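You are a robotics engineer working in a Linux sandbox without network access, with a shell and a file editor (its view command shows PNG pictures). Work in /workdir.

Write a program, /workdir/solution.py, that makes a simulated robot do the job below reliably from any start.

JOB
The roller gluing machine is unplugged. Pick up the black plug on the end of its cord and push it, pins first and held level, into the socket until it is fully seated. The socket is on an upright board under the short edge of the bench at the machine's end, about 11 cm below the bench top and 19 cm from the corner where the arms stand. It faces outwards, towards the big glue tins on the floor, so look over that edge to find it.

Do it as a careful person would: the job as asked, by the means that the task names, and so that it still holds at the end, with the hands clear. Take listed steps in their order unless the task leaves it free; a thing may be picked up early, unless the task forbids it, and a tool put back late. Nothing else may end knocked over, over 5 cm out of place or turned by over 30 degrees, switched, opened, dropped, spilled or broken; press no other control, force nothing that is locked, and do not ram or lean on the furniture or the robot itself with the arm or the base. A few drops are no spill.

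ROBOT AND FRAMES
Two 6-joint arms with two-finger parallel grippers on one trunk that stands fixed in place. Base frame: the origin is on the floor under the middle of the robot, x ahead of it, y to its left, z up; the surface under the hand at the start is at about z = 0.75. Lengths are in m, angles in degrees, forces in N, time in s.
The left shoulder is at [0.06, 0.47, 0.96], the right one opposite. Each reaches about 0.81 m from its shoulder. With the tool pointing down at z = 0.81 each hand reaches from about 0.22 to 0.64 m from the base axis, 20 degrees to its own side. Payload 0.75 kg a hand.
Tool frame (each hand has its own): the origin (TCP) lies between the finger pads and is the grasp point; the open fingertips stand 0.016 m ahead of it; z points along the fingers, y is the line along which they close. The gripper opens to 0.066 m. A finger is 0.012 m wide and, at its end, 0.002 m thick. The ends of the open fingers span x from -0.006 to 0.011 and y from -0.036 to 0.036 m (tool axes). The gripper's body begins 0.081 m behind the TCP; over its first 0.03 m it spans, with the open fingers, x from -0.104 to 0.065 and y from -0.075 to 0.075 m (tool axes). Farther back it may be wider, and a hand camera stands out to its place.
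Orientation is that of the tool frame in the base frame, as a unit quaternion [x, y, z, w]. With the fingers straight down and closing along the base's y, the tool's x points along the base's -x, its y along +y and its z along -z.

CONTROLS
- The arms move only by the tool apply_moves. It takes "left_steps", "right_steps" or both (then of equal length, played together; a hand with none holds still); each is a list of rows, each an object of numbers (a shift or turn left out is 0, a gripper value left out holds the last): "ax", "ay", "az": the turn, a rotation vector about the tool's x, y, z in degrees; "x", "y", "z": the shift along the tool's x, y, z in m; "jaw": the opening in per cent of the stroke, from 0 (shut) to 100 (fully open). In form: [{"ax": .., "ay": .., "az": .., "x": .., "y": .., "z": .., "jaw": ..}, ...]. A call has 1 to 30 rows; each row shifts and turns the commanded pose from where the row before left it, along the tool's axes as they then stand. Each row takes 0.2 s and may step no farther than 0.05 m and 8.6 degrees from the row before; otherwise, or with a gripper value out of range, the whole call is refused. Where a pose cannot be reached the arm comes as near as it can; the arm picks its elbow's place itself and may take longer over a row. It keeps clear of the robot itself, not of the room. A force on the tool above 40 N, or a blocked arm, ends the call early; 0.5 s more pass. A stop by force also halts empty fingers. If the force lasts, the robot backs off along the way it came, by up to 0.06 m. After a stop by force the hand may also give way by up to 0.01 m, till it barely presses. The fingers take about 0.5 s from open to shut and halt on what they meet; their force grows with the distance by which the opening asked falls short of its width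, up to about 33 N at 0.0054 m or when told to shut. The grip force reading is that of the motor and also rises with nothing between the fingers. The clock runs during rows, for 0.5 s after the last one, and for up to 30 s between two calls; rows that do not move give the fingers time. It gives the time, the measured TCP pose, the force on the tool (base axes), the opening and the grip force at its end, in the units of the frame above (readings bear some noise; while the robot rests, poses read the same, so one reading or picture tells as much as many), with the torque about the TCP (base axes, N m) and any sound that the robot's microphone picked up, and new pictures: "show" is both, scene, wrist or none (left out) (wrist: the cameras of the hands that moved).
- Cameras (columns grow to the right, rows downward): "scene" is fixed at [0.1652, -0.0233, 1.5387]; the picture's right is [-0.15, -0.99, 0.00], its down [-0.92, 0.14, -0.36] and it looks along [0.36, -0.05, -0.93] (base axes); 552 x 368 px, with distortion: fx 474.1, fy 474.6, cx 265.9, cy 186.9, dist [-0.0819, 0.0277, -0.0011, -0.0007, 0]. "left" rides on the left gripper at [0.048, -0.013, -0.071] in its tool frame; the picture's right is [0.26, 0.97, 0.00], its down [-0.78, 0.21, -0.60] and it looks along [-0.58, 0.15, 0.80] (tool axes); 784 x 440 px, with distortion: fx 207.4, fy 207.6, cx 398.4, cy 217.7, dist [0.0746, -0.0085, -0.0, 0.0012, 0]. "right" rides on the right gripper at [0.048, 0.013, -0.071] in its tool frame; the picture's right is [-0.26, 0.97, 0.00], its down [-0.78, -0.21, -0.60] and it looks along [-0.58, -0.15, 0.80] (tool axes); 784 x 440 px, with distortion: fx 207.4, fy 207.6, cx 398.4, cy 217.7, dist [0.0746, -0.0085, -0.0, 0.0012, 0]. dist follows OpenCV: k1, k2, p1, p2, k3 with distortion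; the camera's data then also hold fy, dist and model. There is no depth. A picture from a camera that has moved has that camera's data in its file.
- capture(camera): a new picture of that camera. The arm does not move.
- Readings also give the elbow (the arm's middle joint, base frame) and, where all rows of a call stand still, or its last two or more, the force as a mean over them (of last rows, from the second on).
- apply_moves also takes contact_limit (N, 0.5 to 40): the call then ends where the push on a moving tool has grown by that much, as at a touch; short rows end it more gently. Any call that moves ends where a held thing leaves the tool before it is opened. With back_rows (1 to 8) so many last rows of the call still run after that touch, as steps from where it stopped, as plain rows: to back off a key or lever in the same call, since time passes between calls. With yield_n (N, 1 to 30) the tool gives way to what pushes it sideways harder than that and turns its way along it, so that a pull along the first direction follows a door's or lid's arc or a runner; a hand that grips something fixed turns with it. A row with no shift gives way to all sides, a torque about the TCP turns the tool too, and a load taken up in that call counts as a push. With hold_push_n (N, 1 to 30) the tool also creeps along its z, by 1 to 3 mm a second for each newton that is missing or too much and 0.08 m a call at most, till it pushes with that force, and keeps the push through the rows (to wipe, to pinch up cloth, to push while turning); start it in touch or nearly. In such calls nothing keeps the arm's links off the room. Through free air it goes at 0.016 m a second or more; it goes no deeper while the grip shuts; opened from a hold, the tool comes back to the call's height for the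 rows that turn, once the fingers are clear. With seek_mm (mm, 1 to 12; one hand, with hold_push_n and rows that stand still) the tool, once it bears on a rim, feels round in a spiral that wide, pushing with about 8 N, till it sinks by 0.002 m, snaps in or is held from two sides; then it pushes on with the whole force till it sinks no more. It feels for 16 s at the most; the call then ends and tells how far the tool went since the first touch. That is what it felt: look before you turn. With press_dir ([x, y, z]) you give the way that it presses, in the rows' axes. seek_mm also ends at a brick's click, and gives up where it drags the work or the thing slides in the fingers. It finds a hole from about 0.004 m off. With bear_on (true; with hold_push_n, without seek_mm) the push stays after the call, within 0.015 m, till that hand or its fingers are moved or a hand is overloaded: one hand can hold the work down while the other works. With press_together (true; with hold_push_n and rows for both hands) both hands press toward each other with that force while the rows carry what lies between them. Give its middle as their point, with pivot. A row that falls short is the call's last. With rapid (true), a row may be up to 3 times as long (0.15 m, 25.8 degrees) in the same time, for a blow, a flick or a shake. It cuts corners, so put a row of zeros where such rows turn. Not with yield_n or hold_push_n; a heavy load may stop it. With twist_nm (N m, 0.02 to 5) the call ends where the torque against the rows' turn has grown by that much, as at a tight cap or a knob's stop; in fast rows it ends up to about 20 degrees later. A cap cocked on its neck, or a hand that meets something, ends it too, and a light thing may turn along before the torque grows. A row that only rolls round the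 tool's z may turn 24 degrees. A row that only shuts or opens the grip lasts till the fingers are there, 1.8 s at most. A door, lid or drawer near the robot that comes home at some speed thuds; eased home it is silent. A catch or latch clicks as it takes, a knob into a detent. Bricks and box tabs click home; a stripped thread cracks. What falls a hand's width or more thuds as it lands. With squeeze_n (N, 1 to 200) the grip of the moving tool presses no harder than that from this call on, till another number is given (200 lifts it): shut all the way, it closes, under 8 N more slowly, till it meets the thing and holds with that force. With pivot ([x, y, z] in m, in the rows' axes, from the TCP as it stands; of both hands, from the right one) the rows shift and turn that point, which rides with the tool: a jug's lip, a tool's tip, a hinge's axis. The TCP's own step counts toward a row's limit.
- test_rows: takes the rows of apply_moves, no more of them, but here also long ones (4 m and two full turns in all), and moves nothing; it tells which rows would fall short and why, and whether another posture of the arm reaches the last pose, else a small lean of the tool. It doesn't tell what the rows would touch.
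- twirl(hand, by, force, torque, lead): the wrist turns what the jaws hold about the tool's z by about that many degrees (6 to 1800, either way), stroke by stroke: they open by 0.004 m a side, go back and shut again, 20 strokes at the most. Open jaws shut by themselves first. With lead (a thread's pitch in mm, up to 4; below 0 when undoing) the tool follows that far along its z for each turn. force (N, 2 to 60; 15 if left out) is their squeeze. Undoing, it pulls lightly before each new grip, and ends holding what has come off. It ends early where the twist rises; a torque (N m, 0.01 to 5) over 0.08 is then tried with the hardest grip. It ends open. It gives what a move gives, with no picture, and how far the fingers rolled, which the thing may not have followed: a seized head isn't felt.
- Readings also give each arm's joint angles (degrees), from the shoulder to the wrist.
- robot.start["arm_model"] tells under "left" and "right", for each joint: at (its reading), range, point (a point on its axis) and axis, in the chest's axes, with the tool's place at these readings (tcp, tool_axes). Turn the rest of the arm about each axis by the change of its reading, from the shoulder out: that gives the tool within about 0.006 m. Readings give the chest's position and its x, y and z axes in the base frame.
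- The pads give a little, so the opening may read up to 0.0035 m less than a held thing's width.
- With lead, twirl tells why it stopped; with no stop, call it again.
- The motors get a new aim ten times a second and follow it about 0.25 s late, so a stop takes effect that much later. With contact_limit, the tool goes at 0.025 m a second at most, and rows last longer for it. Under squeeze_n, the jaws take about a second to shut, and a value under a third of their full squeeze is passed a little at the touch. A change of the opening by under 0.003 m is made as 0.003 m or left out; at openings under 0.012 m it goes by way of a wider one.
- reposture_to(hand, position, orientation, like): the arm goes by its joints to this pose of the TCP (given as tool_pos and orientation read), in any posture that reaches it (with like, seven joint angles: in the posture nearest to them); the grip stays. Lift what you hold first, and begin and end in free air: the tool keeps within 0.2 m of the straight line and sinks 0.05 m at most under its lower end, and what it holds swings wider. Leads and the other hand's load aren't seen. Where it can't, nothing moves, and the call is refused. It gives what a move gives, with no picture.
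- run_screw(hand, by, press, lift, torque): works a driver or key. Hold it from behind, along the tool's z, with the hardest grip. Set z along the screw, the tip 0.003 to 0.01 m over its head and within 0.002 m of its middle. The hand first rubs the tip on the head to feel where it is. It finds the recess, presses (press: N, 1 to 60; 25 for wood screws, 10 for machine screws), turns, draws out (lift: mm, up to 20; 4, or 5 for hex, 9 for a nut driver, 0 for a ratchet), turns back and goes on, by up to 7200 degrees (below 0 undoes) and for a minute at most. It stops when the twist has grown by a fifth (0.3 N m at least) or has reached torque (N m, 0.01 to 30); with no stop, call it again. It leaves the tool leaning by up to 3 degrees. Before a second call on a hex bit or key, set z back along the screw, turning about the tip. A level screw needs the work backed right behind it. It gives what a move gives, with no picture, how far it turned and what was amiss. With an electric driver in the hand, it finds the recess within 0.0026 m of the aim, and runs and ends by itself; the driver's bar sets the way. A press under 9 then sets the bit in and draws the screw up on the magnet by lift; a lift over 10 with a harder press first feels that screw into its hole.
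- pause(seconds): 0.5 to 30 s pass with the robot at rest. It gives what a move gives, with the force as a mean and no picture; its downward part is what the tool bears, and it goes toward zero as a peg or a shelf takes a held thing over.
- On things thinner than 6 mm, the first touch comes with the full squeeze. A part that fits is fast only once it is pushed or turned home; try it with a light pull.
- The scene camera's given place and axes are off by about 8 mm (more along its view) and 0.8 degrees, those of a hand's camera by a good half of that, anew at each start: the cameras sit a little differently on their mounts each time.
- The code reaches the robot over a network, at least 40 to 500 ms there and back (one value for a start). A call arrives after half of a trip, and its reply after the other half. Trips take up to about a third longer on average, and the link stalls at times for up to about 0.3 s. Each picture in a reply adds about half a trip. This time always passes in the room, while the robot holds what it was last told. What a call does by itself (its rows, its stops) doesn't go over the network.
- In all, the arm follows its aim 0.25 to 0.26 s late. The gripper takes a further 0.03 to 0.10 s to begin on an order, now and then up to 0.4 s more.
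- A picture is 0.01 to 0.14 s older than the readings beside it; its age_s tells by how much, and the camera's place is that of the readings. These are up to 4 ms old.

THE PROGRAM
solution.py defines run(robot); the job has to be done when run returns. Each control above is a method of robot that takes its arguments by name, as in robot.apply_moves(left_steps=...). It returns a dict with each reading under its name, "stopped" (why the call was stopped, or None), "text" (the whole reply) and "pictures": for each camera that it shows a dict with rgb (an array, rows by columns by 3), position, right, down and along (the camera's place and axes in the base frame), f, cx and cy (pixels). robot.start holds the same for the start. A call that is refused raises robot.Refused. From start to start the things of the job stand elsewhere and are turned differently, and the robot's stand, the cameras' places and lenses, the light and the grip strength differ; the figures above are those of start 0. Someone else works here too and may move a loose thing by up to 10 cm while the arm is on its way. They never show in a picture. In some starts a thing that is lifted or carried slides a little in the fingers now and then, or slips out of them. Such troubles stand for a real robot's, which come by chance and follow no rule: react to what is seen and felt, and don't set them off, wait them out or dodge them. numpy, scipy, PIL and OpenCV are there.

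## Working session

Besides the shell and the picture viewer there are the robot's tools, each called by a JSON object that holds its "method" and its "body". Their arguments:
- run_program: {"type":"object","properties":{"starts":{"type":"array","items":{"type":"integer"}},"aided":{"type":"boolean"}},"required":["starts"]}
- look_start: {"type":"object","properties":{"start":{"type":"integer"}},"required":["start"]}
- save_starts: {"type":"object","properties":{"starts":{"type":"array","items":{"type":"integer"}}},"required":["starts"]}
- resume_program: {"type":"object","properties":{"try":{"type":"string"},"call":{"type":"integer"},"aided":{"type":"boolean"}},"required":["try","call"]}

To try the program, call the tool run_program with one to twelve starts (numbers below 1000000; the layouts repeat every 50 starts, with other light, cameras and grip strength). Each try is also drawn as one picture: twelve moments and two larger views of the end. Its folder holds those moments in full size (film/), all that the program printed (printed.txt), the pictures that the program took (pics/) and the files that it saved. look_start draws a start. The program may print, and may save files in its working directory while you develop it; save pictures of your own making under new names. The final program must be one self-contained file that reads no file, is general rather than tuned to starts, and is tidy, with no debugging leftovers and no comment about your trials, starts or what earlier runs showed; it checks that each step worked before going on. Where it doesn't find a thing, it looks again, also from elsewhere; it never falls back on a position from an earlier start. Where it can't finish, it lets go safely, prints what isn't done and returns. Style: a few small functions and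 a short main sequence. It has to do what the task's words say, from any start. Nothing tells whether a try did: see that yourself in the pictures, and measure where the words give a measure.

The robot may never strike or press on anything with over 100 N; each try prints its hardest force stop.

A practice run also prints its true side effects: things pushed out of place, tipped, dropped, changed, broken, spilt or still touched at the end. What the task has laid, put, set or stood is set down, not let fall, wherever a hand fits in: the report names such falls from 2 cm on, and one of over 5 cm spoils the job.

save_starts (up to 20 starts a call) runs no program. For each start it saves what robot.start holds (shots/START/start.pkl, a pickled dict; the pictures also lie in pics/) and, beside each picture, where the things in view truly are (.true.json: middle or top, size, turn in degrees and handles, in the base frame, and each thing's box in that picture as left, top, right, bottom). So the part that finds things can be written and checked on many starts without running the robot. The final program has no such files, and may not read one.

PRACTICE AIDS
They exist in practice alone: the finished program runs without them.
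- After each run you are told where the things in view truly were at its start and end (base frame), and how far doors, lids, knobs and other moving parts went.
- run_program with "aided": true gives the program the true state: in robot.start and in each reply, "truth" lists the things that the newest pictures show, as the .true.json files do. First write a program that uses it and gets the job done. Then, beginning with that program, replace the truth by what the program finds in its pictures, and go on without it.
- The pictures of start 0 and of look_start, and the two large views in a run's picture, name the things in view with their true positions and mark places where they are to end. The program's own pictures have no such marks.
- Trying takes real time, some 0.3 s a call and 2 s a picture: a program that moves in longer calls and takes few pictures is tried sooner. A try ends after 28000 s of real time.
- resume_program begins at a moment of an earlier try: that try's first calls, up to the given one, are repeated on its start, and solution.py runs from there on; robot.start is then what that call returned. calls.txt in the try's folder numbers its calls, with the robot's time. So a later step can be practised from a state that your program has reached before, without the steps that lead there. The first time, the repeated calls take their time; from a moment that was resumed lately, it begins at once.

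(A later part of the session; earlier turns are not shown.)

```bash
cd /workdir && wc -l src/*.py && cat src/a_geometry.py && cat src/c_arm.py
```

```text
  102 src/a_geometry.py
  166 src/b_vision.py
  182 src/c_arm.py
  374 src/d_job.py
   51 src/z_debug.py
  875 total
import itertools

import cv2
import numpy as np
from scipy.optimize import least_squares
from scipy.spatial.transform import Rotation

MM = 0.001


# ---------------------------------------------------------------- poses (4 x 4 matrices)

def pose(axes=np.eye(3), origin=(0, 0, 0)):
    return np.vstack([np.column_stack([axes, origin]), [0, 0, 0, 1]])


def shift(x=0, y=0, z=0):
    return pose(origin=(x, y, z))


def turn(x=0, y=0, z=0):
    return pose(Rotation.from_rotvec((x, y, z), degrees=True).as_matrix())


def aim(z, x):
    """The turn whose z axis is z and whose x axis is nearest to x."""
    z, y = unit(z), unit(np.cross(z, x))
    return pose(np.column_stack([np.cross(y, z), y, z]))


def unit(v):
    return np.asarray(v) / (np.linalg.norm(v, axis=-1, keepdims=True) + 1e-12)


def inv(a):
    return np.linalg.inv(a)


def carry(a, points):
    return np.asarray(points) @ a[:3, :3].T + a[:3, 3]


def between(a, b):
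    """The shift and the turn (degrees) that lead from a to b, in a's axes."""
    d = inv(a) @ b
    return np.r_[d[:3, 3], Rotation.from_matrix(d[:3, :3]).as_rotvec(degrees=True)]


def moved(a, by):
    return a @ shift(*by[:3]) @ turn(*by[3:])


def heading(a):
    return np.degrees(np.arctan2(a[1, 0], a[0, 0]))


# ---------------------------------------------------------------- shapes (convex parts, as points)

def rounded(corners, radius):
    k = np.arange(150) + 0.5
    z, angle = 1 - k / 75, 2.39996 * k
    ball = np.column_stack([np.sqrt(1 - z * z) * np.cos(angle), np.sqrt(1 - z * z) * np.sin(angle), z])
    return (np.array(corners, float)[:, None] + radius * ball).reshape(-1, 3) * MM


def block(x, y, z, radius):
    return rounded(list(itertools.product(*[(a + radius, b - radius) for a, b in (x, y, z)])), radius)


def ring(centre, radius, axis):
    angle = np.linspace(0, 2 * np.pi, 24, endpoint=False)
    circle = radius * np.column_stack([np.cos(angle), np.sin(angle), 0 * angle])
    return (np.roll(circle, axis + 1, 1) + centre) * MM


def fingers(width, front, back):
    """The two wedges of a gripper between two depths (mm) along the tool's z."""
    tip, root = np.array([-2.2, 7.9, 0.35, 2.0]), np.array([-17.7, 17.6, 4.35, 20.4])
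    cuts = [(tip + (root - tip) * (16 - z) / 46, z) for z in (front, back)]
    return [np.array([(x, side * (width / 2 / MM + y), z) for cut, z in cuts for x in cut[:2] for y in cut[2:]]) * MM
            for side in (1, -1)]


def finger_shape(width, back):
    """The fingers' outline from their tips to a depth (mm) along the tool's z."""
    return [(part, 1) for part in fingers(width, 16, back)] + [(part, None) for part in fingers(width, back + 1, -60)]


# A shape lists its parts with a weight for their outlines: above 0 for a dark part, below 0 for a bright one,
# None for a part that only hides others.
# The plug's origin is the middle of its body, its pins point along -z and its cord along -y.
# The socket's origin is the middle of its face, and its z points out of the face.
BODY = block((-18, 18), (-20, 20), (-12, 12), 6)
BOOT = np.vstack([ring((0, y, 0), 5.5, 1) for y in (-18, -35.5)])
PINS = [rounded([(x, 0, -12), (x, 0, -28.7)], 2.3) for x in (-9.5, 9.5)]
PLUG = [(BODY, 1), (BOOT, 1)]
SOCKET = [(block((-42, 42), (-42, 42), (-9.5, 0), 3), -0.5)] + [(ring((x, 0, 0.4), 2.65, 2), 3) for x in (-9.5, 9.5)]
PIN_TIPS = shift(z=-0.031)
HAND = block((-110, 75), (-85, 85), (-230, 20), 5)
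HAND_CORNERS = np.array([(x, side * y, z) for side in (1, -1) for x, y, z in
                         ((22, 75, -81), (-22, 75, -81), (65, 25, -67), (-104, 25, -95))]) * MM
BENCH = 0.75


# ---------------------------------------------------------------- moving

STIFFNESS = np.array([2.8, 3.2, 4.0, 1.5, 2.0, 1.0])    # N m for each degree that a joint is off its aim
SAG = np.array([0.1, 0.9, -0.15, 0, 0.25, 0])           # degrees by which a joint rests beyond its aim
FRICTION = np.array([0.25, 1.35, 0.35, 0, 0.4, 0])      # degrees of aim that pass before a bending joint follows
JOINTS = [0, 1, 3, 4, 5, 6]
STRETCHED = 50


class Chain:
    """The kinematics of one arm."""

    def __init__(self, start, side):
        model = start["arm_model"][side]
        chest = pose(np.transpose(start["chest axes"]), start["chest position"])
        self.zero = np.array(model["at"])[JOINTS]
        self.low, self.high = np.array(model["range"])[JOINTS].T
        self.axes = unit(np.array(model["axis"])[JOINTS] @ chest[:3, :3].T)
        self.points = carry(chest, model["point"])[JOINTS]
        self.end = chest @ pose(Rotation.from_matrix(np.transpose(model["tool_axes"])).as_matrix(), model["tcp"])

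    def forward(self, joints):
        """The tool's pose and the Jacobian."""
        link, axes, points = np.eye(4), [], []
        spins = Rotation.from_rotvec(self.axes * (joints - self.zero)[:, None], degrees=True).as_matrix()
        for axis, point, spin in zip(self.axes, self.points, spins):
            axes.append(link[:3, :3] @ axis)
            points.append(carry(link, point))
            link = link @ pose(spin, point - spin @ point)
        tool = link @ self.end
        return tool, np.vstack([np.cross(axes, tool[:3, 3] - points).T, np.transpose(axes)])

    def solve(self, goal, joints):
        """The joints near the given ones that put the tool at goal, or None."""
        for _ in range(60):
            tool, jac = self.forward(joints)
            miss = np.r_[goal[:3, 3] - tool[:3, 3], Rotation.from_matrix(goal[:3, :3] @ tool[:3, :3].T).as_rotvec()]
            if np.abs(miss).max() < 1e-5:
                return joints
            step = np.degrees(np.linalg.solve(jac.T @ jac + 1e-5 * np.eye(6), jac.T @ miss))
            joints = joints + step * min(1, 20 / np.abs(step).max())
            joints[2] = max(joints[2], 3)
        return None

    def nearest(self, goal, held, joints, damping=0.1):
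        """The joints near the given ones that bring what the tool holds nearest to goal, its place before its turn."""
        def misses(trial):
            miss = between(goal, self.forward(trial)[0] @ held)
            return np.r_[3 * miss[:3] / MM, miss[3:], damping * (trial - joints)]

        low, high = self.low + 0.4, np.clip(joints, self.high - 0.4, self.high) + 1e-6
        return least_squares(misses, np.clip(joints, low, high), bounds=(low, high), xtol=1e-6).x

    def postures(self, goal):
        """All elbow-up postures for goal within the joints' ranges."""
        heading = np.degrees(np.arctan2(*(goal[:3, 3] - self.points[0])[1::-1]))
        here = np.degrees(np.arctan2(*(self.end[:3, 3] - self.points[0])[1::-1]))
        first = self.solve(goal, np.array([self.zero[0] + self.axes[0, 2] * (heading - here), 40, 70, 0, 50, 0]))
        if first is None:
            return []
        both = [first, first * (1, 1, 1, 1, -1, 1) + (0, 0, 0, 180, 0, 180)]
        both = [(joints + 180) % 360 - 180 for joints in both]
        return [joints for joints in both if np.all((self.low < joints) & (joints < self.high))]


class Trouble(Exception):
    """A step did not work."""


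def insist(worked, otherwise):
    if not worked:
        raise Trouble(otherwise)


class Arm(Chain):
    """One arm: moves planned in its joints, with their friction allowed for, and its hand's camera."""

    def __init__(self, robot, side):
        super().__init__(robot.start, side)
        self.robot, self.side = robot, side
        self.lead = np.array([FRICTION, -FRICTION]) - SAG
        self.mount, self.mount_score, self.brightest = None, 0, robot.start["pictures"][side]["rgb"]
        self.held, self.taken_at = None, None
        self.note(robot.start)
        self.sent = self.joints

    def note(self, reply):
        self.reply = reply
        self.tool = pose(Rotation.from_quat(reply[self.side + "_orientation"]).as_matrix(), reply[self.side + "_tool_pos"])
        self.width = reply[self.side + "_width"]
        angles = np.array(reply[self.side + "_joint angles"], float)[JOINTS]
        joints = self.solve(self.tool, angles)
        self.joints = angles if joints is None else joints

    def drive(self, aims, jaw=None, rest=0, stride=0.04, **options):
        """Leads the joints' aims straight to new ones; tells whether the move ran to its end."""
        aims = np.clip(aims, self.low + 0.05, self.high - 0.05)
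        for count in itertools.count(1):
            path = [self.forward(joints)[0] for joints in np.linspace(self.sent, aims, count + 1)]
            steps = np.array([between(a, b) for a, b in zip(path, path[1:])])
            if np.all(np.linalg.norm(steps.reshape(-1, 2, 3), axis=2) < (stride, 7.5)):
                break
        rows = [dict(zip(("x", "y", "z", "ax", "ay", "az"), map(float, step))) for step in steps] + [{}] * rest
        if jaw is not None:
            rows[0]["jaw"] = jaw
        for part in np.array_split(rows, (len(rows) + 29) // 30):
            self.note(self.robot.apply_moves(**{self.side + "_steps": list(part)}, **options))
            if self.reply["stopped"] or "out of reach" in self.reply["text"]:
                self.sent = self.joints
                return False
        self.sent = aims
        return True

    def lead_to(self, joints, **options):
        """One move to these joints, aiming past them by what each joint is known to lag."""
        before, miss = self.joints, joints - self.joints
        there = np.abs(miss) < np.minimum(FRICTION, 0.08)
        done = self.drive(np.where(there, self.sent, joints + np.where(miss > 0, *self.lead)), **options)
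        lag = np.clip(self.sent - self.joints, -2 * FRICTION - SAG, 2 * FRICTION - SAG)
        for lead, way in zip(self.lead, (1, -1)) if done else ():
            learnt = np.where(way * (self.joints - before) > 0.1, (lead + lag) / 2, way * np.maximum(way * lead, way * lag))
            lead[:] = np.where(way * miss > 0.08, learnt, lead)
        return done

    def reach(self, joints, within=1.0, **options):
        """Moves to these joints and, given a tolerance (m), corrects till the tool rests that near.
        With the elbow nearly straight, friction alone can read as a blow, so it goes on there while it gains ground."""
        off = np.inf
        for _ in range(5):
            done = self.lead_to(joints, **options)
            before, off = off, np.linalg.norm(between(self.tool, self.forward(joints)[0])[:3])
            if off < within if done else self.joints[2] > STRETCHED or off > before - 0.001:
                break
        return done or off < 0.004

    def go(self, goal, held=np.eye(4), near=None, damping=0.1, **options):
        """Moves what the tool holds to goal, in the posture that it has or in one near the given joints."""
        return self.reach(self.nearest(goal, held, self.joints if near is None else np.array(near, float), damping), **options)

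    def press(self, goal, held, force):
        """Aims the joints so that what the tool holds, held up short of goal, pushes with the force (N, base axes)."""
        joints = self.nearest(goal, held, self.joints, 0.5)
        tool, jac = self.forward(joints)
        torques = jac.T @ np.r_[force, np.cross(tool[:3, :3] @ held[:3, 3], force)]
        onward = self.nearest(shift(*0.005 * unit(force)) @ goal, held, joints, 0.5) - joints
        return self.drive(joints + np.where(onward > -0.02, *self.lead) + torques / STIFFNESS, rest=2)

    def relax(self):
        return self.drive(self.joints - SAG, rest=1)

    def grip(self, jaw):
        self.drive(self.sent, jaw=jaw, rest=2)
        self.held = None

    def take(self, held, narrowest, widest):
        """Shuts the fingers on a thing at this pose in the tool's frame; tells whether they met it."""
        self.grip(0)
        if narrowest < self.width < widest:
            self.held, self.taken_at = held, self.joints
        return self.holds()

    def holds(self):
        return self.held is not None and self.width > 0.006

    def look(self, calibrate=False):
        """A picture from the hand. The open fingertips show how the camera really sits on the hand;
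        each pixel's brightest value over all such pictures sets them off against a light ground."""
        self.drive(self.sent, show="wrist")
        picture = self.reply["pictures"][self.side]
        view = View(picture)
        if calibrate:
            self.brightest = np.maximum(self.brightest, picture["rgb"])
            tips = View({**picture, "rgb": self.brightest})
            score, seen = tips.find(finger_shape(self.width, -20), self.tool, 0.018, (0.3, 0.3, 0.3))
            if score > self.mount_score:
                self.mount, self.mount_score = inv(seen) @ view.place, score
        if self.mount is not None:
            view.place = self.tool @ self.mount
        view.hidden = view.cover([carry(self.tool, part) for part in fingers(self.width, 16, -60)], 3)
        return view
```

```bash
cd /workdir && cat src/d_job.py
```

```text
# ---------------------------------------------------------------- finding the socket and the plug

FACING = turn(x=-90)           # the socket faces +y; a plug turned like this has its cord up
HAND_OVER = turn(z=195)        # the plug upright, its cord towards the left hand
TAKING, PLUGGING = (44, 50, 74, 75, 44, 110), (38, 33, 95, 46, 20, -61)        # postures of the left arm
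RESTING = np.array([4, -16, 118, 0, 77, 4])
RAISING = np.array([0, -12, 0, 0, 0, 0])
SURVEY = turn(z=45) @ turn(y=160) @ shift(0.03, 0, -0.13)                      # the right tool, looking at the origin


def find_socket(left):
    """Looks back under the bench's edge, from further places if need be."""
    guesses = [shift(x, y, BENCH - 0.11) @ FACING for x in np.arange(0.33, 0.64, 0.025) for y in np.arange(-0.12, 0.12, 0.015)]
    for place in ((0.46, 0.13, 0.75), (0.40, 0.14, 0.72), (0.52, 0.14, 0.72), (0.46, 0.19, 0.78)):
        left.go(shift(*place) @ turn(x=-15) @ HAND_OVER @ boot_grip(50, 30), near=TAKING, jaw=100)
        view = left.look(calibrate=True)
        score, socket = best(view.find(SOCKET, at, 0.015, (5, 5, 5)) for at in view.search(SOCKET, guesses, 16, keep=3))
        if score > 0.6:
            return socket
    raise Trouble("the socket was not found")


def plug_on_bench(view, corner, spread, expected=None):
    """The plug in a view of the bench, as expected, or standing on its pins or tipped either way; or None."""
    turns = [turn(z=yaw) @ turn(x=tilt) for yaw in range(0, 360, 20) for tilt in (-45, 0, 28)]
    fits = [view.find(PLUG, shift(*spot), spread, (15, 4, 10), turns) for spot in dark_spots(view, corner)[:3]]
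    if expected is not None:
        score, plug = view.find(PLUG, expected, 0.03, (8, 8, 8))
        fits.append((score + 0.05, plug))
    score, plug = best(fits)
    if score < 0.55:
        return None
    boot_in_bench = plug[2, 1] > np.sin(np.radians(37))        # then the outline was matched end for end
    return plug @ turn(z=180 * boot_in_bench)


def find_plug(robot, left, right, socket):
    """The plug as the right hand sees it, and the scene camera's view, shifted to agree with that."""
    corner = socket[:2, 3] - (0.19, 0)
    scene = View(robot.capture(camera="scene")["pictures"]["scene"])
    scene.hidden = scene.cover([carry(arm.tool, HAND) for arm in (left, right)])
    seen = plug_on_bench(scene, corner, 0.008)
    spots = [shift(*corner + step, BENCH + 0.025) for step in ((0.13, -0.1), (0.05, -0.18), (0.19, -0.07))]
    for spot in spots if seen is None else [seen] + spots:
        right.go(shift(*spot[:3, 3]) @ SURVEY, near=(45, 40, 70, 0, 60, 0), damping=0.01, jaw=100)
        plug = plug_on_bench(right.look(calibrate=True), corner, 0.025, seen)
        if plug is not None:
            if spot is seen and np.linalg.norm((plug - seen)[:2, 3]) < 0.05:
                scene.place = shift(*(plug - seen)[:3, 3]) @ scene.place
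            return scene, plug
    raise Trouble("the plug was not found")


def follow(view, shape, guess, spread, name):
    """A thing that should be near the guess; searched for more widely if it is not."""
    found = view.find(shape, guess, spread, (5, 5, 5))
    if found[0] < 0.65:
        turns = [turn(*by) for by in itertools.product((-14, 0, 14), repeat=3) if np.count_nonzero(by) < 3]
        score, at = view.find(shape, guess, spread + 0.008, (8, 8, 8), turns)
        found = best([found, (score - 0.05, at)])
    if found[0] < 0.5:
        raise Trouble(f"the {name} is not where it should be")
    return found[1]


# ---------------------------------------------------------------- picking the plug up and handing it over

def body_grip(lean, side, flip):
    """The right tool in the plug's frame: across the body from behind, leaning away from the cord."""
    return shift(0, 0.004, -0.006) @ turn(x=-lean) @ turn(y=side) @ aim((0, 0, -1), (0, flip, 0)) @ shift(-0.003, 0, -0.016)


def boot_grip(rise, swing):
    """The left tool in the plug's frame: across the cord's boot, slanting towards the body."""
    along = (turn(y=-swing) @ turn(x=rise))[:3, :3] @ (0, 0, -1)
    return shift(0, -0.0235, 0) @ aim(along, (0, 1, 0)) @ shift(-0.008, 0, -0.016)


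def spare_reach(arm, tool, posture):
    """The degrees by which the shoulder could still be lowered with the tool there."""
    return arm.high[1] - arm.nearest(tool, np.eye(4), np.array(posture, float), 0.01)[1]


def choose_boot_grip(left, socket):
    """The farther the socket, the more the hand has to point along the arm."""
    for grip in (boot_grip(50, 30), boot_grip(46, 35), boot_grip(42, 40)):
        if spare_reach(left, socket @ shift(z=0.02) @ grip, PLUGGING) > 3:
            break
    return grip


def choose_meeting(left, socket, grip):
    """Where the plug changes hands: over the bench's end, and well within the left arm's reach."""
    for nearer, yaw in ((0.06, 0), (0.075, 5), (0.09, 10), (0.105, 15)):
        meeting = shift(socket[0, 3] - nearer, socket[1, 3] - 0.10, BENCH + 0.07) @ turn(z=yaw) @ HAND_OVER
        if spare_reach(left, meeting @ grip, TAKING) > 7:
            break
    return meeting


def strain(joints):
    """How hard a posture is on the arm: 0 when it is well within its reach."""
    return max(0, 18 - joints[2]) + 3 * max(0, joints[1] - 67) + max(0, 15 - joints[4]) + max(0, abs(joints[5]) - 165)


def crowding(view, clutter, tool):
    """How low the hand's corners hang over the bench and over the things on it."""
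    corners = carry(tool, HAND_CORNERS)
    u, v = np.int32(np.clip(view.pixels(corners), 0, view.size - 1)).T
    height = (corners[:, 2] - BENCH) / MM
    return 0.5 * clutter[v, u] @ np.maximum(170 - height, 0) + 2 * max(0, 60 - height.min())


def choose_body_grip(right, plug, meeting, scene):
    """The grip, the plug's pose in it, the postures for taking and giving, and whether the left hand has room then.
    The cord unwinds on the way. A grip that leans towards the cord leaves no room,
    and only serves to stand a tipped plug up, so that a better grip reaches it."""
    clutter = clutter_round(scene, plug[:3, 3])
    standing = shift(*meeting[:3, 3]) @ turn(z=-20) @ turn(x=12)
    leans = [(-45, -1, 100), (-30, -1, 100), (0, -1, 25), (10, -1, 10), (10, 1, 30)]
    leans += itertools.product((20, 30, 45), (1, -1), [0])
    choices = []
    for (lean, flip, tightness), side in itertools.product(leans, (0, -6, 6, -12, 12)):
        grip, squared, goal = body_grip(lean, side, flip), body_grip(lean, 0, flip), meeting if lean >= 0 else standing
        unwind = (heading(goal) + 30) % 360 - (heading(plug) + 30) % 360
        for take, give in itertools.product(right.postures(plug @ grip), right.postures(goal @ squared)):
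            winds = abs((give - take) @ (1, 0, 0, 0, 0, -1) - unwind) > 180
            cost = tightness + 3 * (strain(take) + strain(give)) + crowding(scene, clutter, plug @ grip)
            choices.append((cost + 3 * abs(side) + 0.2 * abs(lean - 25) + 30 * winds, grip, inv(squared), take, give, lean >= 0))
    insist(choices, "the plug is out of reach")
    return min(choices, key=lambda choice: choice[0])[1:]


def pick_up(right, scene, plug, meeting):
    """Takes the plug by its body and holds it up for the left hand."""
    grip, held, take, give, leaves_room = choose_body_grip(right, plug, meeting, scene)
    _p('grip', between(np.eye(4), grip)[:3] * 1000, grip[:3, 2], take, give, leaves_room)
    right.reach(take + RAISING)
    for height, spread in ((0.05, 0.02), (0.02, 0.006)):
        insist(right.go(shift(z=height) @ plug @ grip, near=take, stride=0.02), "the right hand met something")
        plug = follow(right.look(calibrate=True), PLUG, plug, spread, "plug")
    insist(right.go(plug @ grip, within=0.002, stride=0.015), "the right hand met something")
    insist(right.take(held, 0.031, 0.040), "the plug was not gripped")
    insist(right.go(shift(z=0.04) @ right.tool, stride=0.015), "the plug was not lifted")
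    for joints in (give + RAISING / 2, give):
        insist(right.reach(joints, stride=0.02) and right.width > 0.031, "the plug left the right hand")
    if not leaves_room:
        right.taken_at = right.joints
        raise Trouble("the plug had to be stood up first")


def plug_on_offer(view, right, guess, spread):
    """The plug between the right fingers, as the left hand sees it."""
    shape = PLUG + [(carry(inv(right.held), part), None) for part in fingers(right.width + 0.001, 16, -60)]
    turns = [turn(z=yaw) @ turn(x=tilt) for yaw in (-7, 0, 7) for tilt in (-16, -8, 0, 8, 16)]
    score, plug = view.find(shape, guess, spread, (6, 6, 6), turns)
    return plug if score > 0.65 else follow(view, shape, guess, spread + 0.01, "plug")


def hand_over(right, left, grip):
    """The left hand takes the plug by the boot, and the right hand goes to rest."""
    plug = right.tool @ right.held
    for back, spread, jaw in ((0.08, 0.05, 100), (0.045, 0.012, 100), (0.02, 0.006, 45)):
        done = left.go(plug @ grip @ shift(z=-back), near=TAKING, damping=0.01, stride=back / 2, jaw=jaw)
        insist(done, "the left hand met something")
        plug = plug_on_offer(left.look(calibrate=back > 0.05), right, plug, spread)
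    for _ in range(4):
        insist(left.go(plug @ grip, within=0.001, stride=0.01), "the left hand met something")
        plug = plug_on_offer(left.look(), right, plug, 0.004)
        _p('   boot', between(plug @ grip, left.tool) * (1e3, 1e3, 1e3, 1, 1, 1))
        if np.linalg.norm(between(plug @ grip, left.tool)[:3]) < 0.0025:
            break
    insist(left.take(inv(left.tool) @ plug, 0.008, 0.012), "the boot was not gripped")
    right.grip(100)
    right.go(right.tool @ shift(z=-0.06))
    right.reach(RESTING)
    left.held = inv(left.tool) @ follow(left.look(), PLUG, left.tool @ left.held, 0.006, "plug")
    _p('   held', between(inv(grip), left.held) * (1e3, 1e3, 1e3, 1, 1, 1))
    insist(np.linalg.norm(between(inv(grip), left.held)[3:]) < 15, "the plug sits askew in the left hand")


def set_down(arm):
    """Lowers the held plug on to the bench where it was taken: turned elsewhere, its cord would twist it over."""
    plug = arm.forward(arm.taken_at)[0] @ arm.held
    plug = shift(z=BENCH - carry(plug, np.vstack([BODY] + PINS))[:, 2].min()) @ plug
    arm.reach(arm.taken_at + RAISING / 2, stride=0.02)
    arm.go(shift(z=-0.003) @ plug, arm.held, stride=0.01)


def clear_hands(left, right):
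    """Puts a held plug back on the bench, and takes both hands up and away, open."""
    if left.tool[2, 3] < BENCH:
        left.go(shift(y=0.05) @ left.tool, damping=0.5, stride=0.01)
        left.go(shift(z=0.16) @ left.tool, stride=0.02)
    for arm, jaw in ((left, 45), (right, 100)):
        if arm.holds():
            set_down(arm)
        arm.grip(jaw)
        arm.go(arm.tool @ shift(z=-0.05), damping=0.5, stride=0.015)
        arm.reach(arm.joints + RAISING)
        arm.reach(RESTING)


# ---------------------------------------------------------------- plugging in

ENTRIES = np.array([(-0.2, 0.3), (-0.8, 0.3), (0.6, 0.3), (-0.2, -0.5), (-0.2, 1.0)]) * MM        # aims at the holes


def plug_in_fingers(view, left):
    """The plug held by its boot. Between flat pads it swings two ways but hardly slides, unless the picture says so."""
    guess, pads = left.tool @ left.held, shift(y=-0.027) @ aim((0, 1, 0), left.held[1, :3])
    shape = [(carry(inv(pads), part), weight) for part, weight in PLUG]
    score, at = view.fit(shape, guess @ pads, guess @ pads, (0.0002, 0.0005, 0.0005, 2, 0.5, 3), (2, 2, 1.5, 1.5, 1, 1))
    _p('   pads', round(score, 2), between(guess @ pads, at) * (1e3, 1e3, 1e3, 1, 1, 1))
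    slid_score, slid = view.find(PLUG, guess, 0.004, (5, 5, 5))
    score, plug = best([(score, at @ inv(pads)), (slid_score - 0.07, slid)])
    return plug if score > 0.55 else follow(view, PLUG, guess, 0.004, "plug")


def track(view, socket):
    """The socket with its holes hidden. Its rim alone tells its turn and distance poorly, so it is held to the last sight."""
    score, at = view.fit(SOCKET, socket, socket, [0.001] * 3 + [0.3] * 3, (2, 2, 1.5, 1.5, 1, 1))
    _p('   track', round(score, 2), between(socket, at) * (1e3, 1e3, 1e3, 1, 1, 1))
    return at if score > 0.6 else follow(view, SOCKET, socket, 0.004, "socket")


def sight(left, socket, spread=None):
    """Sees the held plug and the socket in one picture; gives the socket and the pin tips' shift and turn from it."""
    insist(left.holds(), "the plug left the left hand")
    view = left.look()
    plug = plug_in_fingers(view, left)
    left.held = inv(left.tool) @ plug
    view.hidden |= view.cover([carry(plug, part) for part in [BODY, BOOT] + PINS], 3)
    socket = follow(view, SOCKET, socket, spread, "socket") if spread else track(view, socket)
    _p('   tips', between(socket, plug @ PIN_TIPS) * (1e3, 1e3, 1e3, 1, 1, 1), _depth())
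    return socket, between(socket, plug @ PIN_TIPS)


def line_up(left, socket, miss, entry):
    """Steers the pin tips to the mouths of the holes, picture by picture; gives the last sight."""
    for _ in range(10):
        gap, lined_up = miss[2], np.hypot(*miss[:2] - entry) < 0.002 and np.linalg.norm(miss[3:]) < 6
        if gap < (0.0008 if lined_up else -0.003):
            break
        goal = shift(*entry, -0.0015 if lined_up and gap < 0.003 else max(0.6 * gap - 0.001, 0.001))
        left.go(socket @ goal, left.held @ PIN_TIPS, damping=0.1 if gap > 0.008 else 0.5, stride=0.01)
        socket, miss = sight(left, socket)
    return socket, miss


def urge(left, socket, gap, entry, force):
    """Pushes the pins in, or draws them out, and gives a new sight. Once they are in the holes, the force slants
    along the line from the boot to them, so that the plug neither swings in the fingers nor jams."""
    way = (0, 0.7 * (gap < -0.0012), -1)
    left.press(socket @ shift(*entry, gap), left.held @ PIN_TIPS, force * socket[:3, :3] @ way)
    _p('   force', force)
    return sight(left, socket)


def slide_in(left, socket, miss, entry):
    """Pushes ever harder, and draws back if that fails; gives the socket, and whether the pins now bear the plug."""
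    for force in (3, 5, 7, 9, 11, 13, 15, 18):
        if miss[2] > -0.009 and (force <= 7 or miss[2] < -0.003):
            socket, miss = urge(left, socket, miss[2], entry, force)
    for force in (-3, -6, -9, -12) if miss[2] > -0.0065 else ():
        if miss[2] < -0.003:
            socket, miss = urge(left, socket, miss[2], entry, force)
    return socket, miss[2] < -0.004


def start_pins(left, socket):
    """Carries the plug over the edge and gets its pins into the holes.
    Each run comes from above and afar, so that no joint has to turn back against its friction near the holes."""
    insist(left.go(shift(0, 0.07, 0.16) @ socket, left.held, PLUGGING, damping=0.01, stride=0.02), "the plug was not carried")
    left.held = inv(left.tool) @ follow(left.look(), PLUG, left.tool @ left.held, 0.006, "plug")
    _checkpoint(left, socket)
    for entry in ENTRIES:
        for rise, gap, spread in ((0.04, 0.06, 0.03), (0.015, 0.03, 0.01), (0.005, 0.014, 0.01)):
            insist(left.go(socket @ shift(0, -rise, gap), left.held @ PIN_TIPS, stride=0.015), "the plug was not carried")
            socket, miss = sight(left, socket, spread)
        socket, entered = slide_in(left, *line_up(left, socket, miss, entry), entry)
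        if entered:
            return socket
        left.go(socket @ shift(z=0.015), left.held @ PIN_TIPS, damping=0.5, stride=0.01)
    raise Trouble("the pins did not go into the holes")


def inspect(left, socket):
    """The socket, and how far the back of the plug in it stands off its face. Looks from farther back if need be."""
    for _ in range(3):
        view = left.look()
        fingers_alone = view.hidden
        view.hidden = view.hidden | view.cover([carry(socket, block((-20, 20), (-45, 22), (0, 42), 5))])
        seen = view.find(SOCKET, socket, 0.01, (3, 3, 3))[1]
        view.hidden = fingers_alone
        guesses = [seen @ shift(z=z) for z in np.arange(0.012, 0.03, 0.003)]
        score, plug = best(view.fit(PLUG, at, at, (0.0005, 0.001, 0.003, 2, 2, 2), (2, 1.5, 1, 1)) for at in guesses)
        _p('   tips', round(score, 2), between(seen, plug @ PIN_TIPS) * (1e3, 1e3, 1e3, 1, 1, 1), _depth())
        if score > 0.45:
            return seen, between(seen, plug)[2] + 0.012
        left.go(shift(0, 0.012, 0.005) @ left.tool, damping=0.5)
    raise Trouble("the plug did not stay in the socket")


def push(left, socket, tip, back):
    """Pushes on the middle of the plug's back with shut fingertips, ever harder; tells whether the plug clicked."""
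    left.grip(0)
    left.go(socket @ shift(z=back + 0.003), tip, within=0.002, stride=0.01, damping=0.2)
    start, clicked = between(socket, left.tool @ tip), False
    _p('   finger', start * (1e3, 1e3, 1e3, 1, 1, 1))
    for force in (6, 12, 17, 22, 27, 32, 38):
        done = left.press(socket @ shift(z=between(socket, left.tool @ tip)[2]), tip, -force * socket[:3, 2])
        now, clicked = between(socket, left.tool @ tip), "snap" in str(left.reply.get("heard"))
        _p('   finger', force, now * (1e3, 1e3, 1e3, 1, 1, 1))
        if clicked or not done or np.hypot(*(now - start)[:2]) > 0.008:
            break
    left.relax()
    left.go(shift(-0.005, 0.025, 0.01) @ left.tool, stride=0.01, damping=0.5)
    left.grip(100)
    return clicked


def press_home(left, socket, grip):
    """Lets go of the boot, which lies too far from the pins' line for a firm push, and pushes the plug's back."""
    left.relax()
    left.grip(45)
    left.go(shift(-0.015, 0.04, 0.015) @ left.tool, stride=0.01, damping=0.5)
    tip = inv(aim(grip[:3, 2], (0, 1, 1)) @ shift(0.002, 0, -0.016))        # rolled so that the hand clears the bench
    _checkpoint(left, socket, grip)
    left.go(socket @ shift(0, -0.01, 0.065), tip, damping=0.2, jaw=100)
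    socket, back = inspect(left, socket)
    clicked = False
    for _ in range(5):
        left.go(socket @ shift(z=back + 0.01), tip, stride=0.01, damping=0.2)
        socket, back = inspect(left, socket)
        clicked |= push(left, socket, tip, back)
        socket, back = inspect(left, socket)
        if clicked and back < 0.028:
            return
    raise Trouble("the plug is in the socket but did not click home")


def fetch_and_start(robot, left, right, socket, grip):
    """Gets the pins into the socket; after a mishap it clears the hands and begins again."""
    meeting = choose_meeting(left, socket, grip)
    for tries_left in range(5, -1, -1):
        try:
            pick_up(right, *find_plug(robot, left, right, socket), meeting)
            hand_over(right, left, grip)
            return start_pins(left, socket)
        except Trouble as trouble:
            _p('TROUBLE', trouble)
            if not tries_left:
                raise
            print(f"Once more: {trouble}.")
            clear_hands(left, right)
            socket = find_socket(left)


def run(robot):
    left, right = Arm(robot, "left"), Arm(robot, "right")
    try:
        right.reach(RESTING)
        socket = find_socket(left)
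        grip = choose_boot_grip(left, socket)
        socket = fetch_and_start(robot, left, right, socket, grip)
        press_home(left, socket, grip)
        left.go(shift(-0.03, 0.06, 0.08) @ left.tool, damping=0.5)
        print("The plug is seated in the socket.")
    except (Trouble, robot.Refused) as trouble:
        print(f"The plug is not seated: {trouble}.")
        clear_hands(left, right)
```

```bash
cd /workdir && cat src/b_vision.py; cat src/z_debug.py; cat build.sh
```

```text
# ---------------------------------------------------------------- seeing

GLARE = 0.35        # pixels by which the bright side of an edge spreads over the dark one


def best(fits):
    return max(fits, key=lambda fit: fit[0], default=(0, None))


class View:
    """A picture, the camera that took it, and the fitting of outlines to its edges."""

    def __init__(self, picture, place=None):
        axes = np.column_stack([picture[k] for k in ("right", "down", "along")])
        self.place = pose(axes, picture["position"]) if place is None else place
        self.lens = np.array([[picture["f"], 0, picture["cx"]], [0, picture["fy"], picture["cy"]], [0, 0, 1]])
        self.dist = np.array(picture["dist"], float)
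        self.rgb = np.asarray(picture["rgb"], np.float32)
        self.grey = self.rgb @ np.float32([0.45, 0.45, 0.1])
        self.level = cv2.GaussianBlur(self.grey, (0, 0), 5) + 15
        self.size = np.array(self.grey.shape[::-1])
        self.hidden = np.zeros(self.grey.shape, np.uint8)

    def pixels(self, points):
        p = carry(inv(self.place), points)
        xy = p[:, :2] / np.maximum(p[:, 2:], 0.2 * np.linalg.norm(p, axis=1, keepdims=True))
        r2 = np.minimum((xy * xy).sum(1, keepdims=True), 4)
        xy = xy * (1 + self.dist[0] * r2 + self.dist[1] * r2 * r2) + r2 * self.dist[3:1:-1] \
            + 2 * xy * (xy @ self.dist[3:1:-1])[:, None]
        return xy * self.lens.diagonal()[:2] + self.lens[:2, 2]

    def rays(self, pixels):
        xy = cv2.undistortPoints(np.float64(pixels).reshape(-1, 1, 2), self.lens, self.dist)[:, 0]
        return np.column_stack([xy, np.ones(len(xy))]) @ self.place[:3, :3].T

    def cover(self, parts, margin=0):
        mask = np.zeros(self.grey.shape, np.uint8)
        for part in parts:
            hull = np.int32(np.round(cv2.convexHull(np.float32(self.pixels(part)))))
            cv2.fillConvexPoly(mask, hull, 1)
            if margin:
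                cv2.polylines(mask, [hull], True, 1, 2 * margin)
        return mask

    def outline(self, shape, at):
        """Points on the shape's outline (own frame), their outward normals in the picture, and their signs."""
        found, hulls = [], []
        for part, sign in shape:
            uv = self.pixels(carry(at, part))
            k = cv2.convexHull(np.float32(uv), returnPoints=False)[:, 0]
            hulls.append(uv[k])
            if sign is not None:
                k = np.r_[k, k[0]]
                run = np.r_[0, np.cumsum(np.linalg.norm(np.diff(uv[k], axis=0), axis=1))]
                s = np.arange(0, run[-1], 2.0)
                on, ahead, behind = (np.column_stack([np.interp((s + d) % run[-1], run, c)
                                                      for c in np.column_stack([uv[k], part[k]]).T])
                                     for d in (0, 1, -1))
                normal = unit((ahead - behind)[:, 1::-1] * (1, -1))
                found.append(np.column_stack([on, normal, np.full(len(s), sign), np.full(len(s), len(hulls) - 1)]))
        found = np.vstack(found)
        found = found[np.all((found[:, :2] > 3) & (found[:, :2] < self.size - 4), axis=1)]
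        for i, hull in enumerate(hulls):
            sides = unit((np.roll(hull, -1, 0) - hull)[:, ::-1] * (1, -1))
            outside = (found[:, :2] @ sides.T - (hull * sides).sum(1)).max(1) > 1.5
            found = found[outside | (found[:, 8] == i) | (found[:, 7] * (shape[i][1] or 0) < 0)]
        found = found[self.hidden[np.int32(found[:, 1]), np.int32(found[:, 0])] == 0]
        return found[:, 2:5], found[:, 5:7], found[:, 7]

    def slopes(self, blur):
        soft = cv2.GaussianBlur(self.grey, (0, 0), blur)
        return np.dstack(np.gradient(soft)[::-1]) * (blur + 0.7) / self.level[..., None]

    @staticmethod
    def edges(slopes, uv, normal, sign):
        """How strongly the picture brightens outwards (sign 1), darkens (-1) or does either (0) at uv[point, k]."""
        rise = (cv2.remap(slopes, np.float32(uv), None, cv2.INTER_LINEAR) * normal[:, None]).sum(2)
        return rise * np.sign(sign)[:, None]

    def search(self, shape, guesses, reach, keep=4):
        """Slides each guess across the picture by up to reach pixels; gives the best poses."""
        slopes, ranked = self.slopes(1.8), []
        steps = np.array(list(itertools.product(np.arange(-reach, reach + 1, 2.0), repeat=2)))
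        for at in guesses:
            points, normal, sign = (a[::2] for a in self.outline(shape, at))
            if len(points) > 8:
                uv = self.pixels(carry(at, points))[:, None] + steps
                score = np.abs(sign) @ np.tanh(self.edges(slopes, uv, normal, sign) / 0.15) / (np.abs(sign).sum() + 8)
                here = self.pixels([at[:3, 3]])[0]
                rays = unit(self.rays([here, here + steps[score.argmax()]]))
                slide = (rays[1] - rays[0]) * np.linalg.norm(at[:3, 3] - self.place[:3, 3])
                ranked.append((score.max(), shift(*slide) @ at))
        return [at for _, at in sorted(ranked, key=lambda r: -r[0])[:keep]]

    def fit(self, shape, at, prior, doubt, widths=(3, 3, 2, 2, 1.5, 1.5, 1, 1)):
        """Draws the outline on to the edges, held to prior with the doubt (m, degrees); gives a score and the pose."""
        slopes, across = self.slopes(0.7), np.arange(-8, 8.1, 0.25)
        stiffness, tiny = np.diag(1 / np.square(doubt)), np.array([1e-5] * 3 + [1e-2] * 3)
        for width in widths:
            points, normal, sign = self.outline(shape, at)
            if len(points) < 10:
                return 0, at
            uv = self.pixels(carry(at, points))
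            outward = (across - GLARE * np.sign(sign)[:, None])[..., None] * normal[:, None]
            edge = np.maximum(self.edges(slopes, uv[:, None] + outward, normal, sign), 0)
            peak = np.zeros_like(edge)
            peak[:, 1:-1] = np.tanh(edge[:, 1:-1] / 0.12) ** 2 * (edge[:, 1:-1] > edge[:, :-2]) * (edge[:, 1:-1] >= edge[:, 2:])
            jac = np.column_stack([((self.pixels(carry(moved(at, d), points)) - uv) * normal).sum(1)
                                   for d in np.diag(tiny)]) / tiny
            step = np.zeros(6)
            for _ in range(4):
                like = peak * np.exp(-0.5 * ((across - (jac @ step)[:, None]) / width) ** 2)
                like *= np.abs(sign)[:, None] / (like.sum(1, keepdims=True) + 0.25)
                weight = like.sum(1)[:, None] / (4 * width ** 2)
                step = np.linalg.solve(jac.T @ (weight * jac) + stiffness,
                                       jac.T @ (like @ across) / (4 * width ** 2) + stiffness @ between(at, prior))
            at = moved(at, step)
        agree = (np.sqrt(peak) * np.exp(-0.5 * (across - (jac @ step)[:, None]) ** 2)).max(1)
        return np.abs(sign) @ agree / (np.abs(sign).sum() + 10), at

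    def find(self, shape, guess, spread, doubt, turns=(np.eye(4),)):
        """The best fit within spread (m) of the guess, tried with each of the turns: its score and its pose."""
        sight = guess[:3, 3] - self.place[:3, 3]
        far = np.linalg.norm(sight)
        depths = 0.03 * np.arange(-int(spread / far / 0.03), int(spread / far / 0.03) + 1)
        guesses = [shift(*sight * depth) @ guess @ other for depth in depths for other in turns]
        starts = self.search(shape, guesses, 2 * np.ceil(0.6 * spread / far * self.lens[0, 0]), keep=6)
        return best([(0, guess)] + [self.fit(shape, at, at, [spread] * 3 + list(doubt)) for at in starts])

    def from_above(self, low, high, level):
        """A map of the level plane between two corners, 2 mm a pixel: its points and how wood-like each looks."""
        x, y = np.meshgrid(np.arange(low[0], high[0], 2 * MM), np.arange(low[1], high[1], 2 * MM))
        points = np.dstack([x, y, np.full(x.shape, level)])
        uv = np.float32(self.pixels(points.reshape(-1, 3)).reshape(*x.shape, 2))
        logs = np.log(cv2.GaussianBlur(self.rgb, (0, 0), 0.8) + 12)
        woody = np.minimum(logs[..., 1], np.log(180)) + 2 * (logs[..., 0] - logs[..., 2])
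        woody[self.hidden > 0] = np.nan
        return points, cv2.remap(np.float32(woody), uv, None, cv2.INTER_NEAREST, borderValue=np.nan)


def dark_spots(view, corner):
    """Places on the bench where a dark, plug-sized thing has bare wood round it, the likeliest first."""
    points, woody = view.from_above(corner + (-0.08, -0.42), corner + (0.46, 0.08), BENCH + 0.025)

    def round_about(radius):
        angles = np.linspace(0, 2 * np.pi, 24, endpoint=False)
        steps = np.int32(np.round(radius * np.column_stack([np.cos(angles), np.sin(angles)])))
        return np.sort([np.roll(woody, step, (0, 1)) for step in steps], axis=0)

    score = np.nan_to_num(round_about(21)[7] - np.maximum(round_about(6)[20], round_about(2)[20]))
    score[np.isnan(round_about(21)[17] + round_about(12)[23])] = 0
    score = cv2.GaussianBlur(score, (0, 0), 2)
    peaks = (score == cv2.dilate(score, np.ones((31, 31)))) & (score > 0.4)
    peaks[:35], peaks[-35:], peaks[:, :35], peaks[:, -35:] = (False,) * 4
    return points[peaks][np.argsort(-score[peaks])]


def clutter_round(view, spot):
    """Marks what differs from the bare wood round a spot on the bench."""
    logs = np.log(cv2.medianBlur(np.uint8(view.rgb), 13) + 12.0)
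    logs -= np.median(logs[view.cover([spot + ring((0, 0, 0), 60, 2)]) > 0], axis=0)
    differs = (np.abs(logs).max(2) > 0.5) | (np.ptp(logs, axis=2) > 0.14)
    differs[view.cover([spot + ring((0, 0, 0), 40, 2)]) > 0] = False
    return cv2.dilate(np.uint8(differs), np.ones((21, 21)))


# ======== DEBUG (not part of the final program)
import pickle, sys, time, traceback
np.set_printoptions(precision=1, suppress=True, linewidth=220)
_F = open('debug.txt', 'w')
def _p(*a): print(*a, file=_F, flush=True)
LOG = []; STATE = dict(calls=0, truth={}, n=0, t=0)
def _ypr(T): return np.round(Rotation.from_matrix(T[:3,:3]).as_euler('ZXY',degrees=True),1)
def _tr():
    t = STATE['truth'].get('roller gluing machine plug')
    return '' if t is None else f"T{np.round(np.array(t['centre'])*1000)} y{t['yaw']} t{t['tilt']}"
def _depth():
    t, s = STATE['truth'].get('roller gluing machine plug'), STATE['truth'].get('socket')
    return '' if not (t and s) else f"T{(t['centre'][1]-s['centre'][1])*1000-33:.0f}/{t['tilt']}"
def _checkpoint(arm, *more):
    pickle.dump(dict(call=STATE['calls'], arm={k: v for k, v in vars(arm).items() if k not in ('robot', 'reply')}, more=more), open(f"ckpt{STATE['calls']}.pkl", 'wb'))
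class _Spy:
    def __init__(s, robot):
        s._r = robot; s.start = robot.start; s.Refused = robot.Refused; s._see(robot.start)
    def _see(s, r):
        STATE['t'] = r.get('time_s') or STATE['t']
        for t in r.get('truth') or []: STATE['truth'][t['name']] = t
    def __getattr__(s, name):
        def f(**k):
            r = getattr(s._r, name)(**k); STATE['calls'] += 1; s._see(r); STATE['reply'] = r
            if r['stopped'] or 'out of reach' in r['text'] or r.get('heard'):
                _p('  !!', STATE['calls'], _who(), r['stopped'], r.get('heard'), [l[:150] for l in r['text'].split('\n') if 'reach' in l])
            return r
        return f
def _who():
    return '>'.join(f.name for f in traceback.extract_stack() if f.filename == traceback.extract_stack()[-1].filename and f.name not in ('run','_run','f','_who','_find','_drive','_look','<listcomp>','<genexpr>'))
_find0, _drive0, _look0, _run = View.find, Arm.drive, Arm.look, run
def _find(self, shape, guess, *a, **k):
    t0 = time.process_time(); score, at = _find0(self, shape, guess, *a, **k)
    name = 'socket' if shape[0][0] is SOCKET[0][0] else 'plug' if shape[0][0] is BODY else 'tips'
    d = between(guess, at) * ([1000] * 3 + [1] * 3)
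    _p(f"c{STATE['calls']} t{STATE['t']:.0f} #{len(LOG)} {_who()} {name} {score:.2f} at {at[:3,3]*1000} {_ypr(at)} d {d} ({time.process_time()-t0:.1f}s)", _tr() if name == 'plug' else '')
    LOG.append(dict(name=name, who=_who(), picture=self._pic, place=self.place.copy(), hidden=np.packbits(self.hidden > 0), shape=shape, guess=guess, args=(a, k), at=at, score=score, call=STATE['calls'], truth=dict(STATE['truth']), reply={k: v for k, v in STATE['reply'].items() if k != 'pictures'}))
    return score, at
_init0 = View.__init__
def _init(self, picture, *a): _init0(self, picture, *a); self._pic = picture
def _drive(self, aims, **k):
    ok = _drive0(self, aims, **k); r = self.reply
    if k.get("show") is None: _p(f"  c{STATE['calls']} {_who()} {self.side} p{self.tool[:3,3]*1000} q{self.joints} lag{self.sent-self.joints} w{self.width*1000:.1f} F{np.array(r.get(self.side+'_mean force') or r[self.side+'_force'])}", k or '')
    return ok
View.find, Arm.drive, View.__init__ = _find, _drive, _init
def run(robot):
    try: _run(_Spy(robot))
    except Exception: _p(traceback.format_exc()); print(traceback.format_exc()[-300:])
    pickle.dump(LOG, open('log.pkl', 'wb'))
#!/bin/sh
cd /workdir; cat src/a_geometry.py src/b_vision.py src/c_arm.py src/d_job.py > solution.py
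[ "$1" = final ] || cat $1 src/z_debug.py >> solution.py
python -c "import ast;ast.parse(open('solution.py').read())"
```

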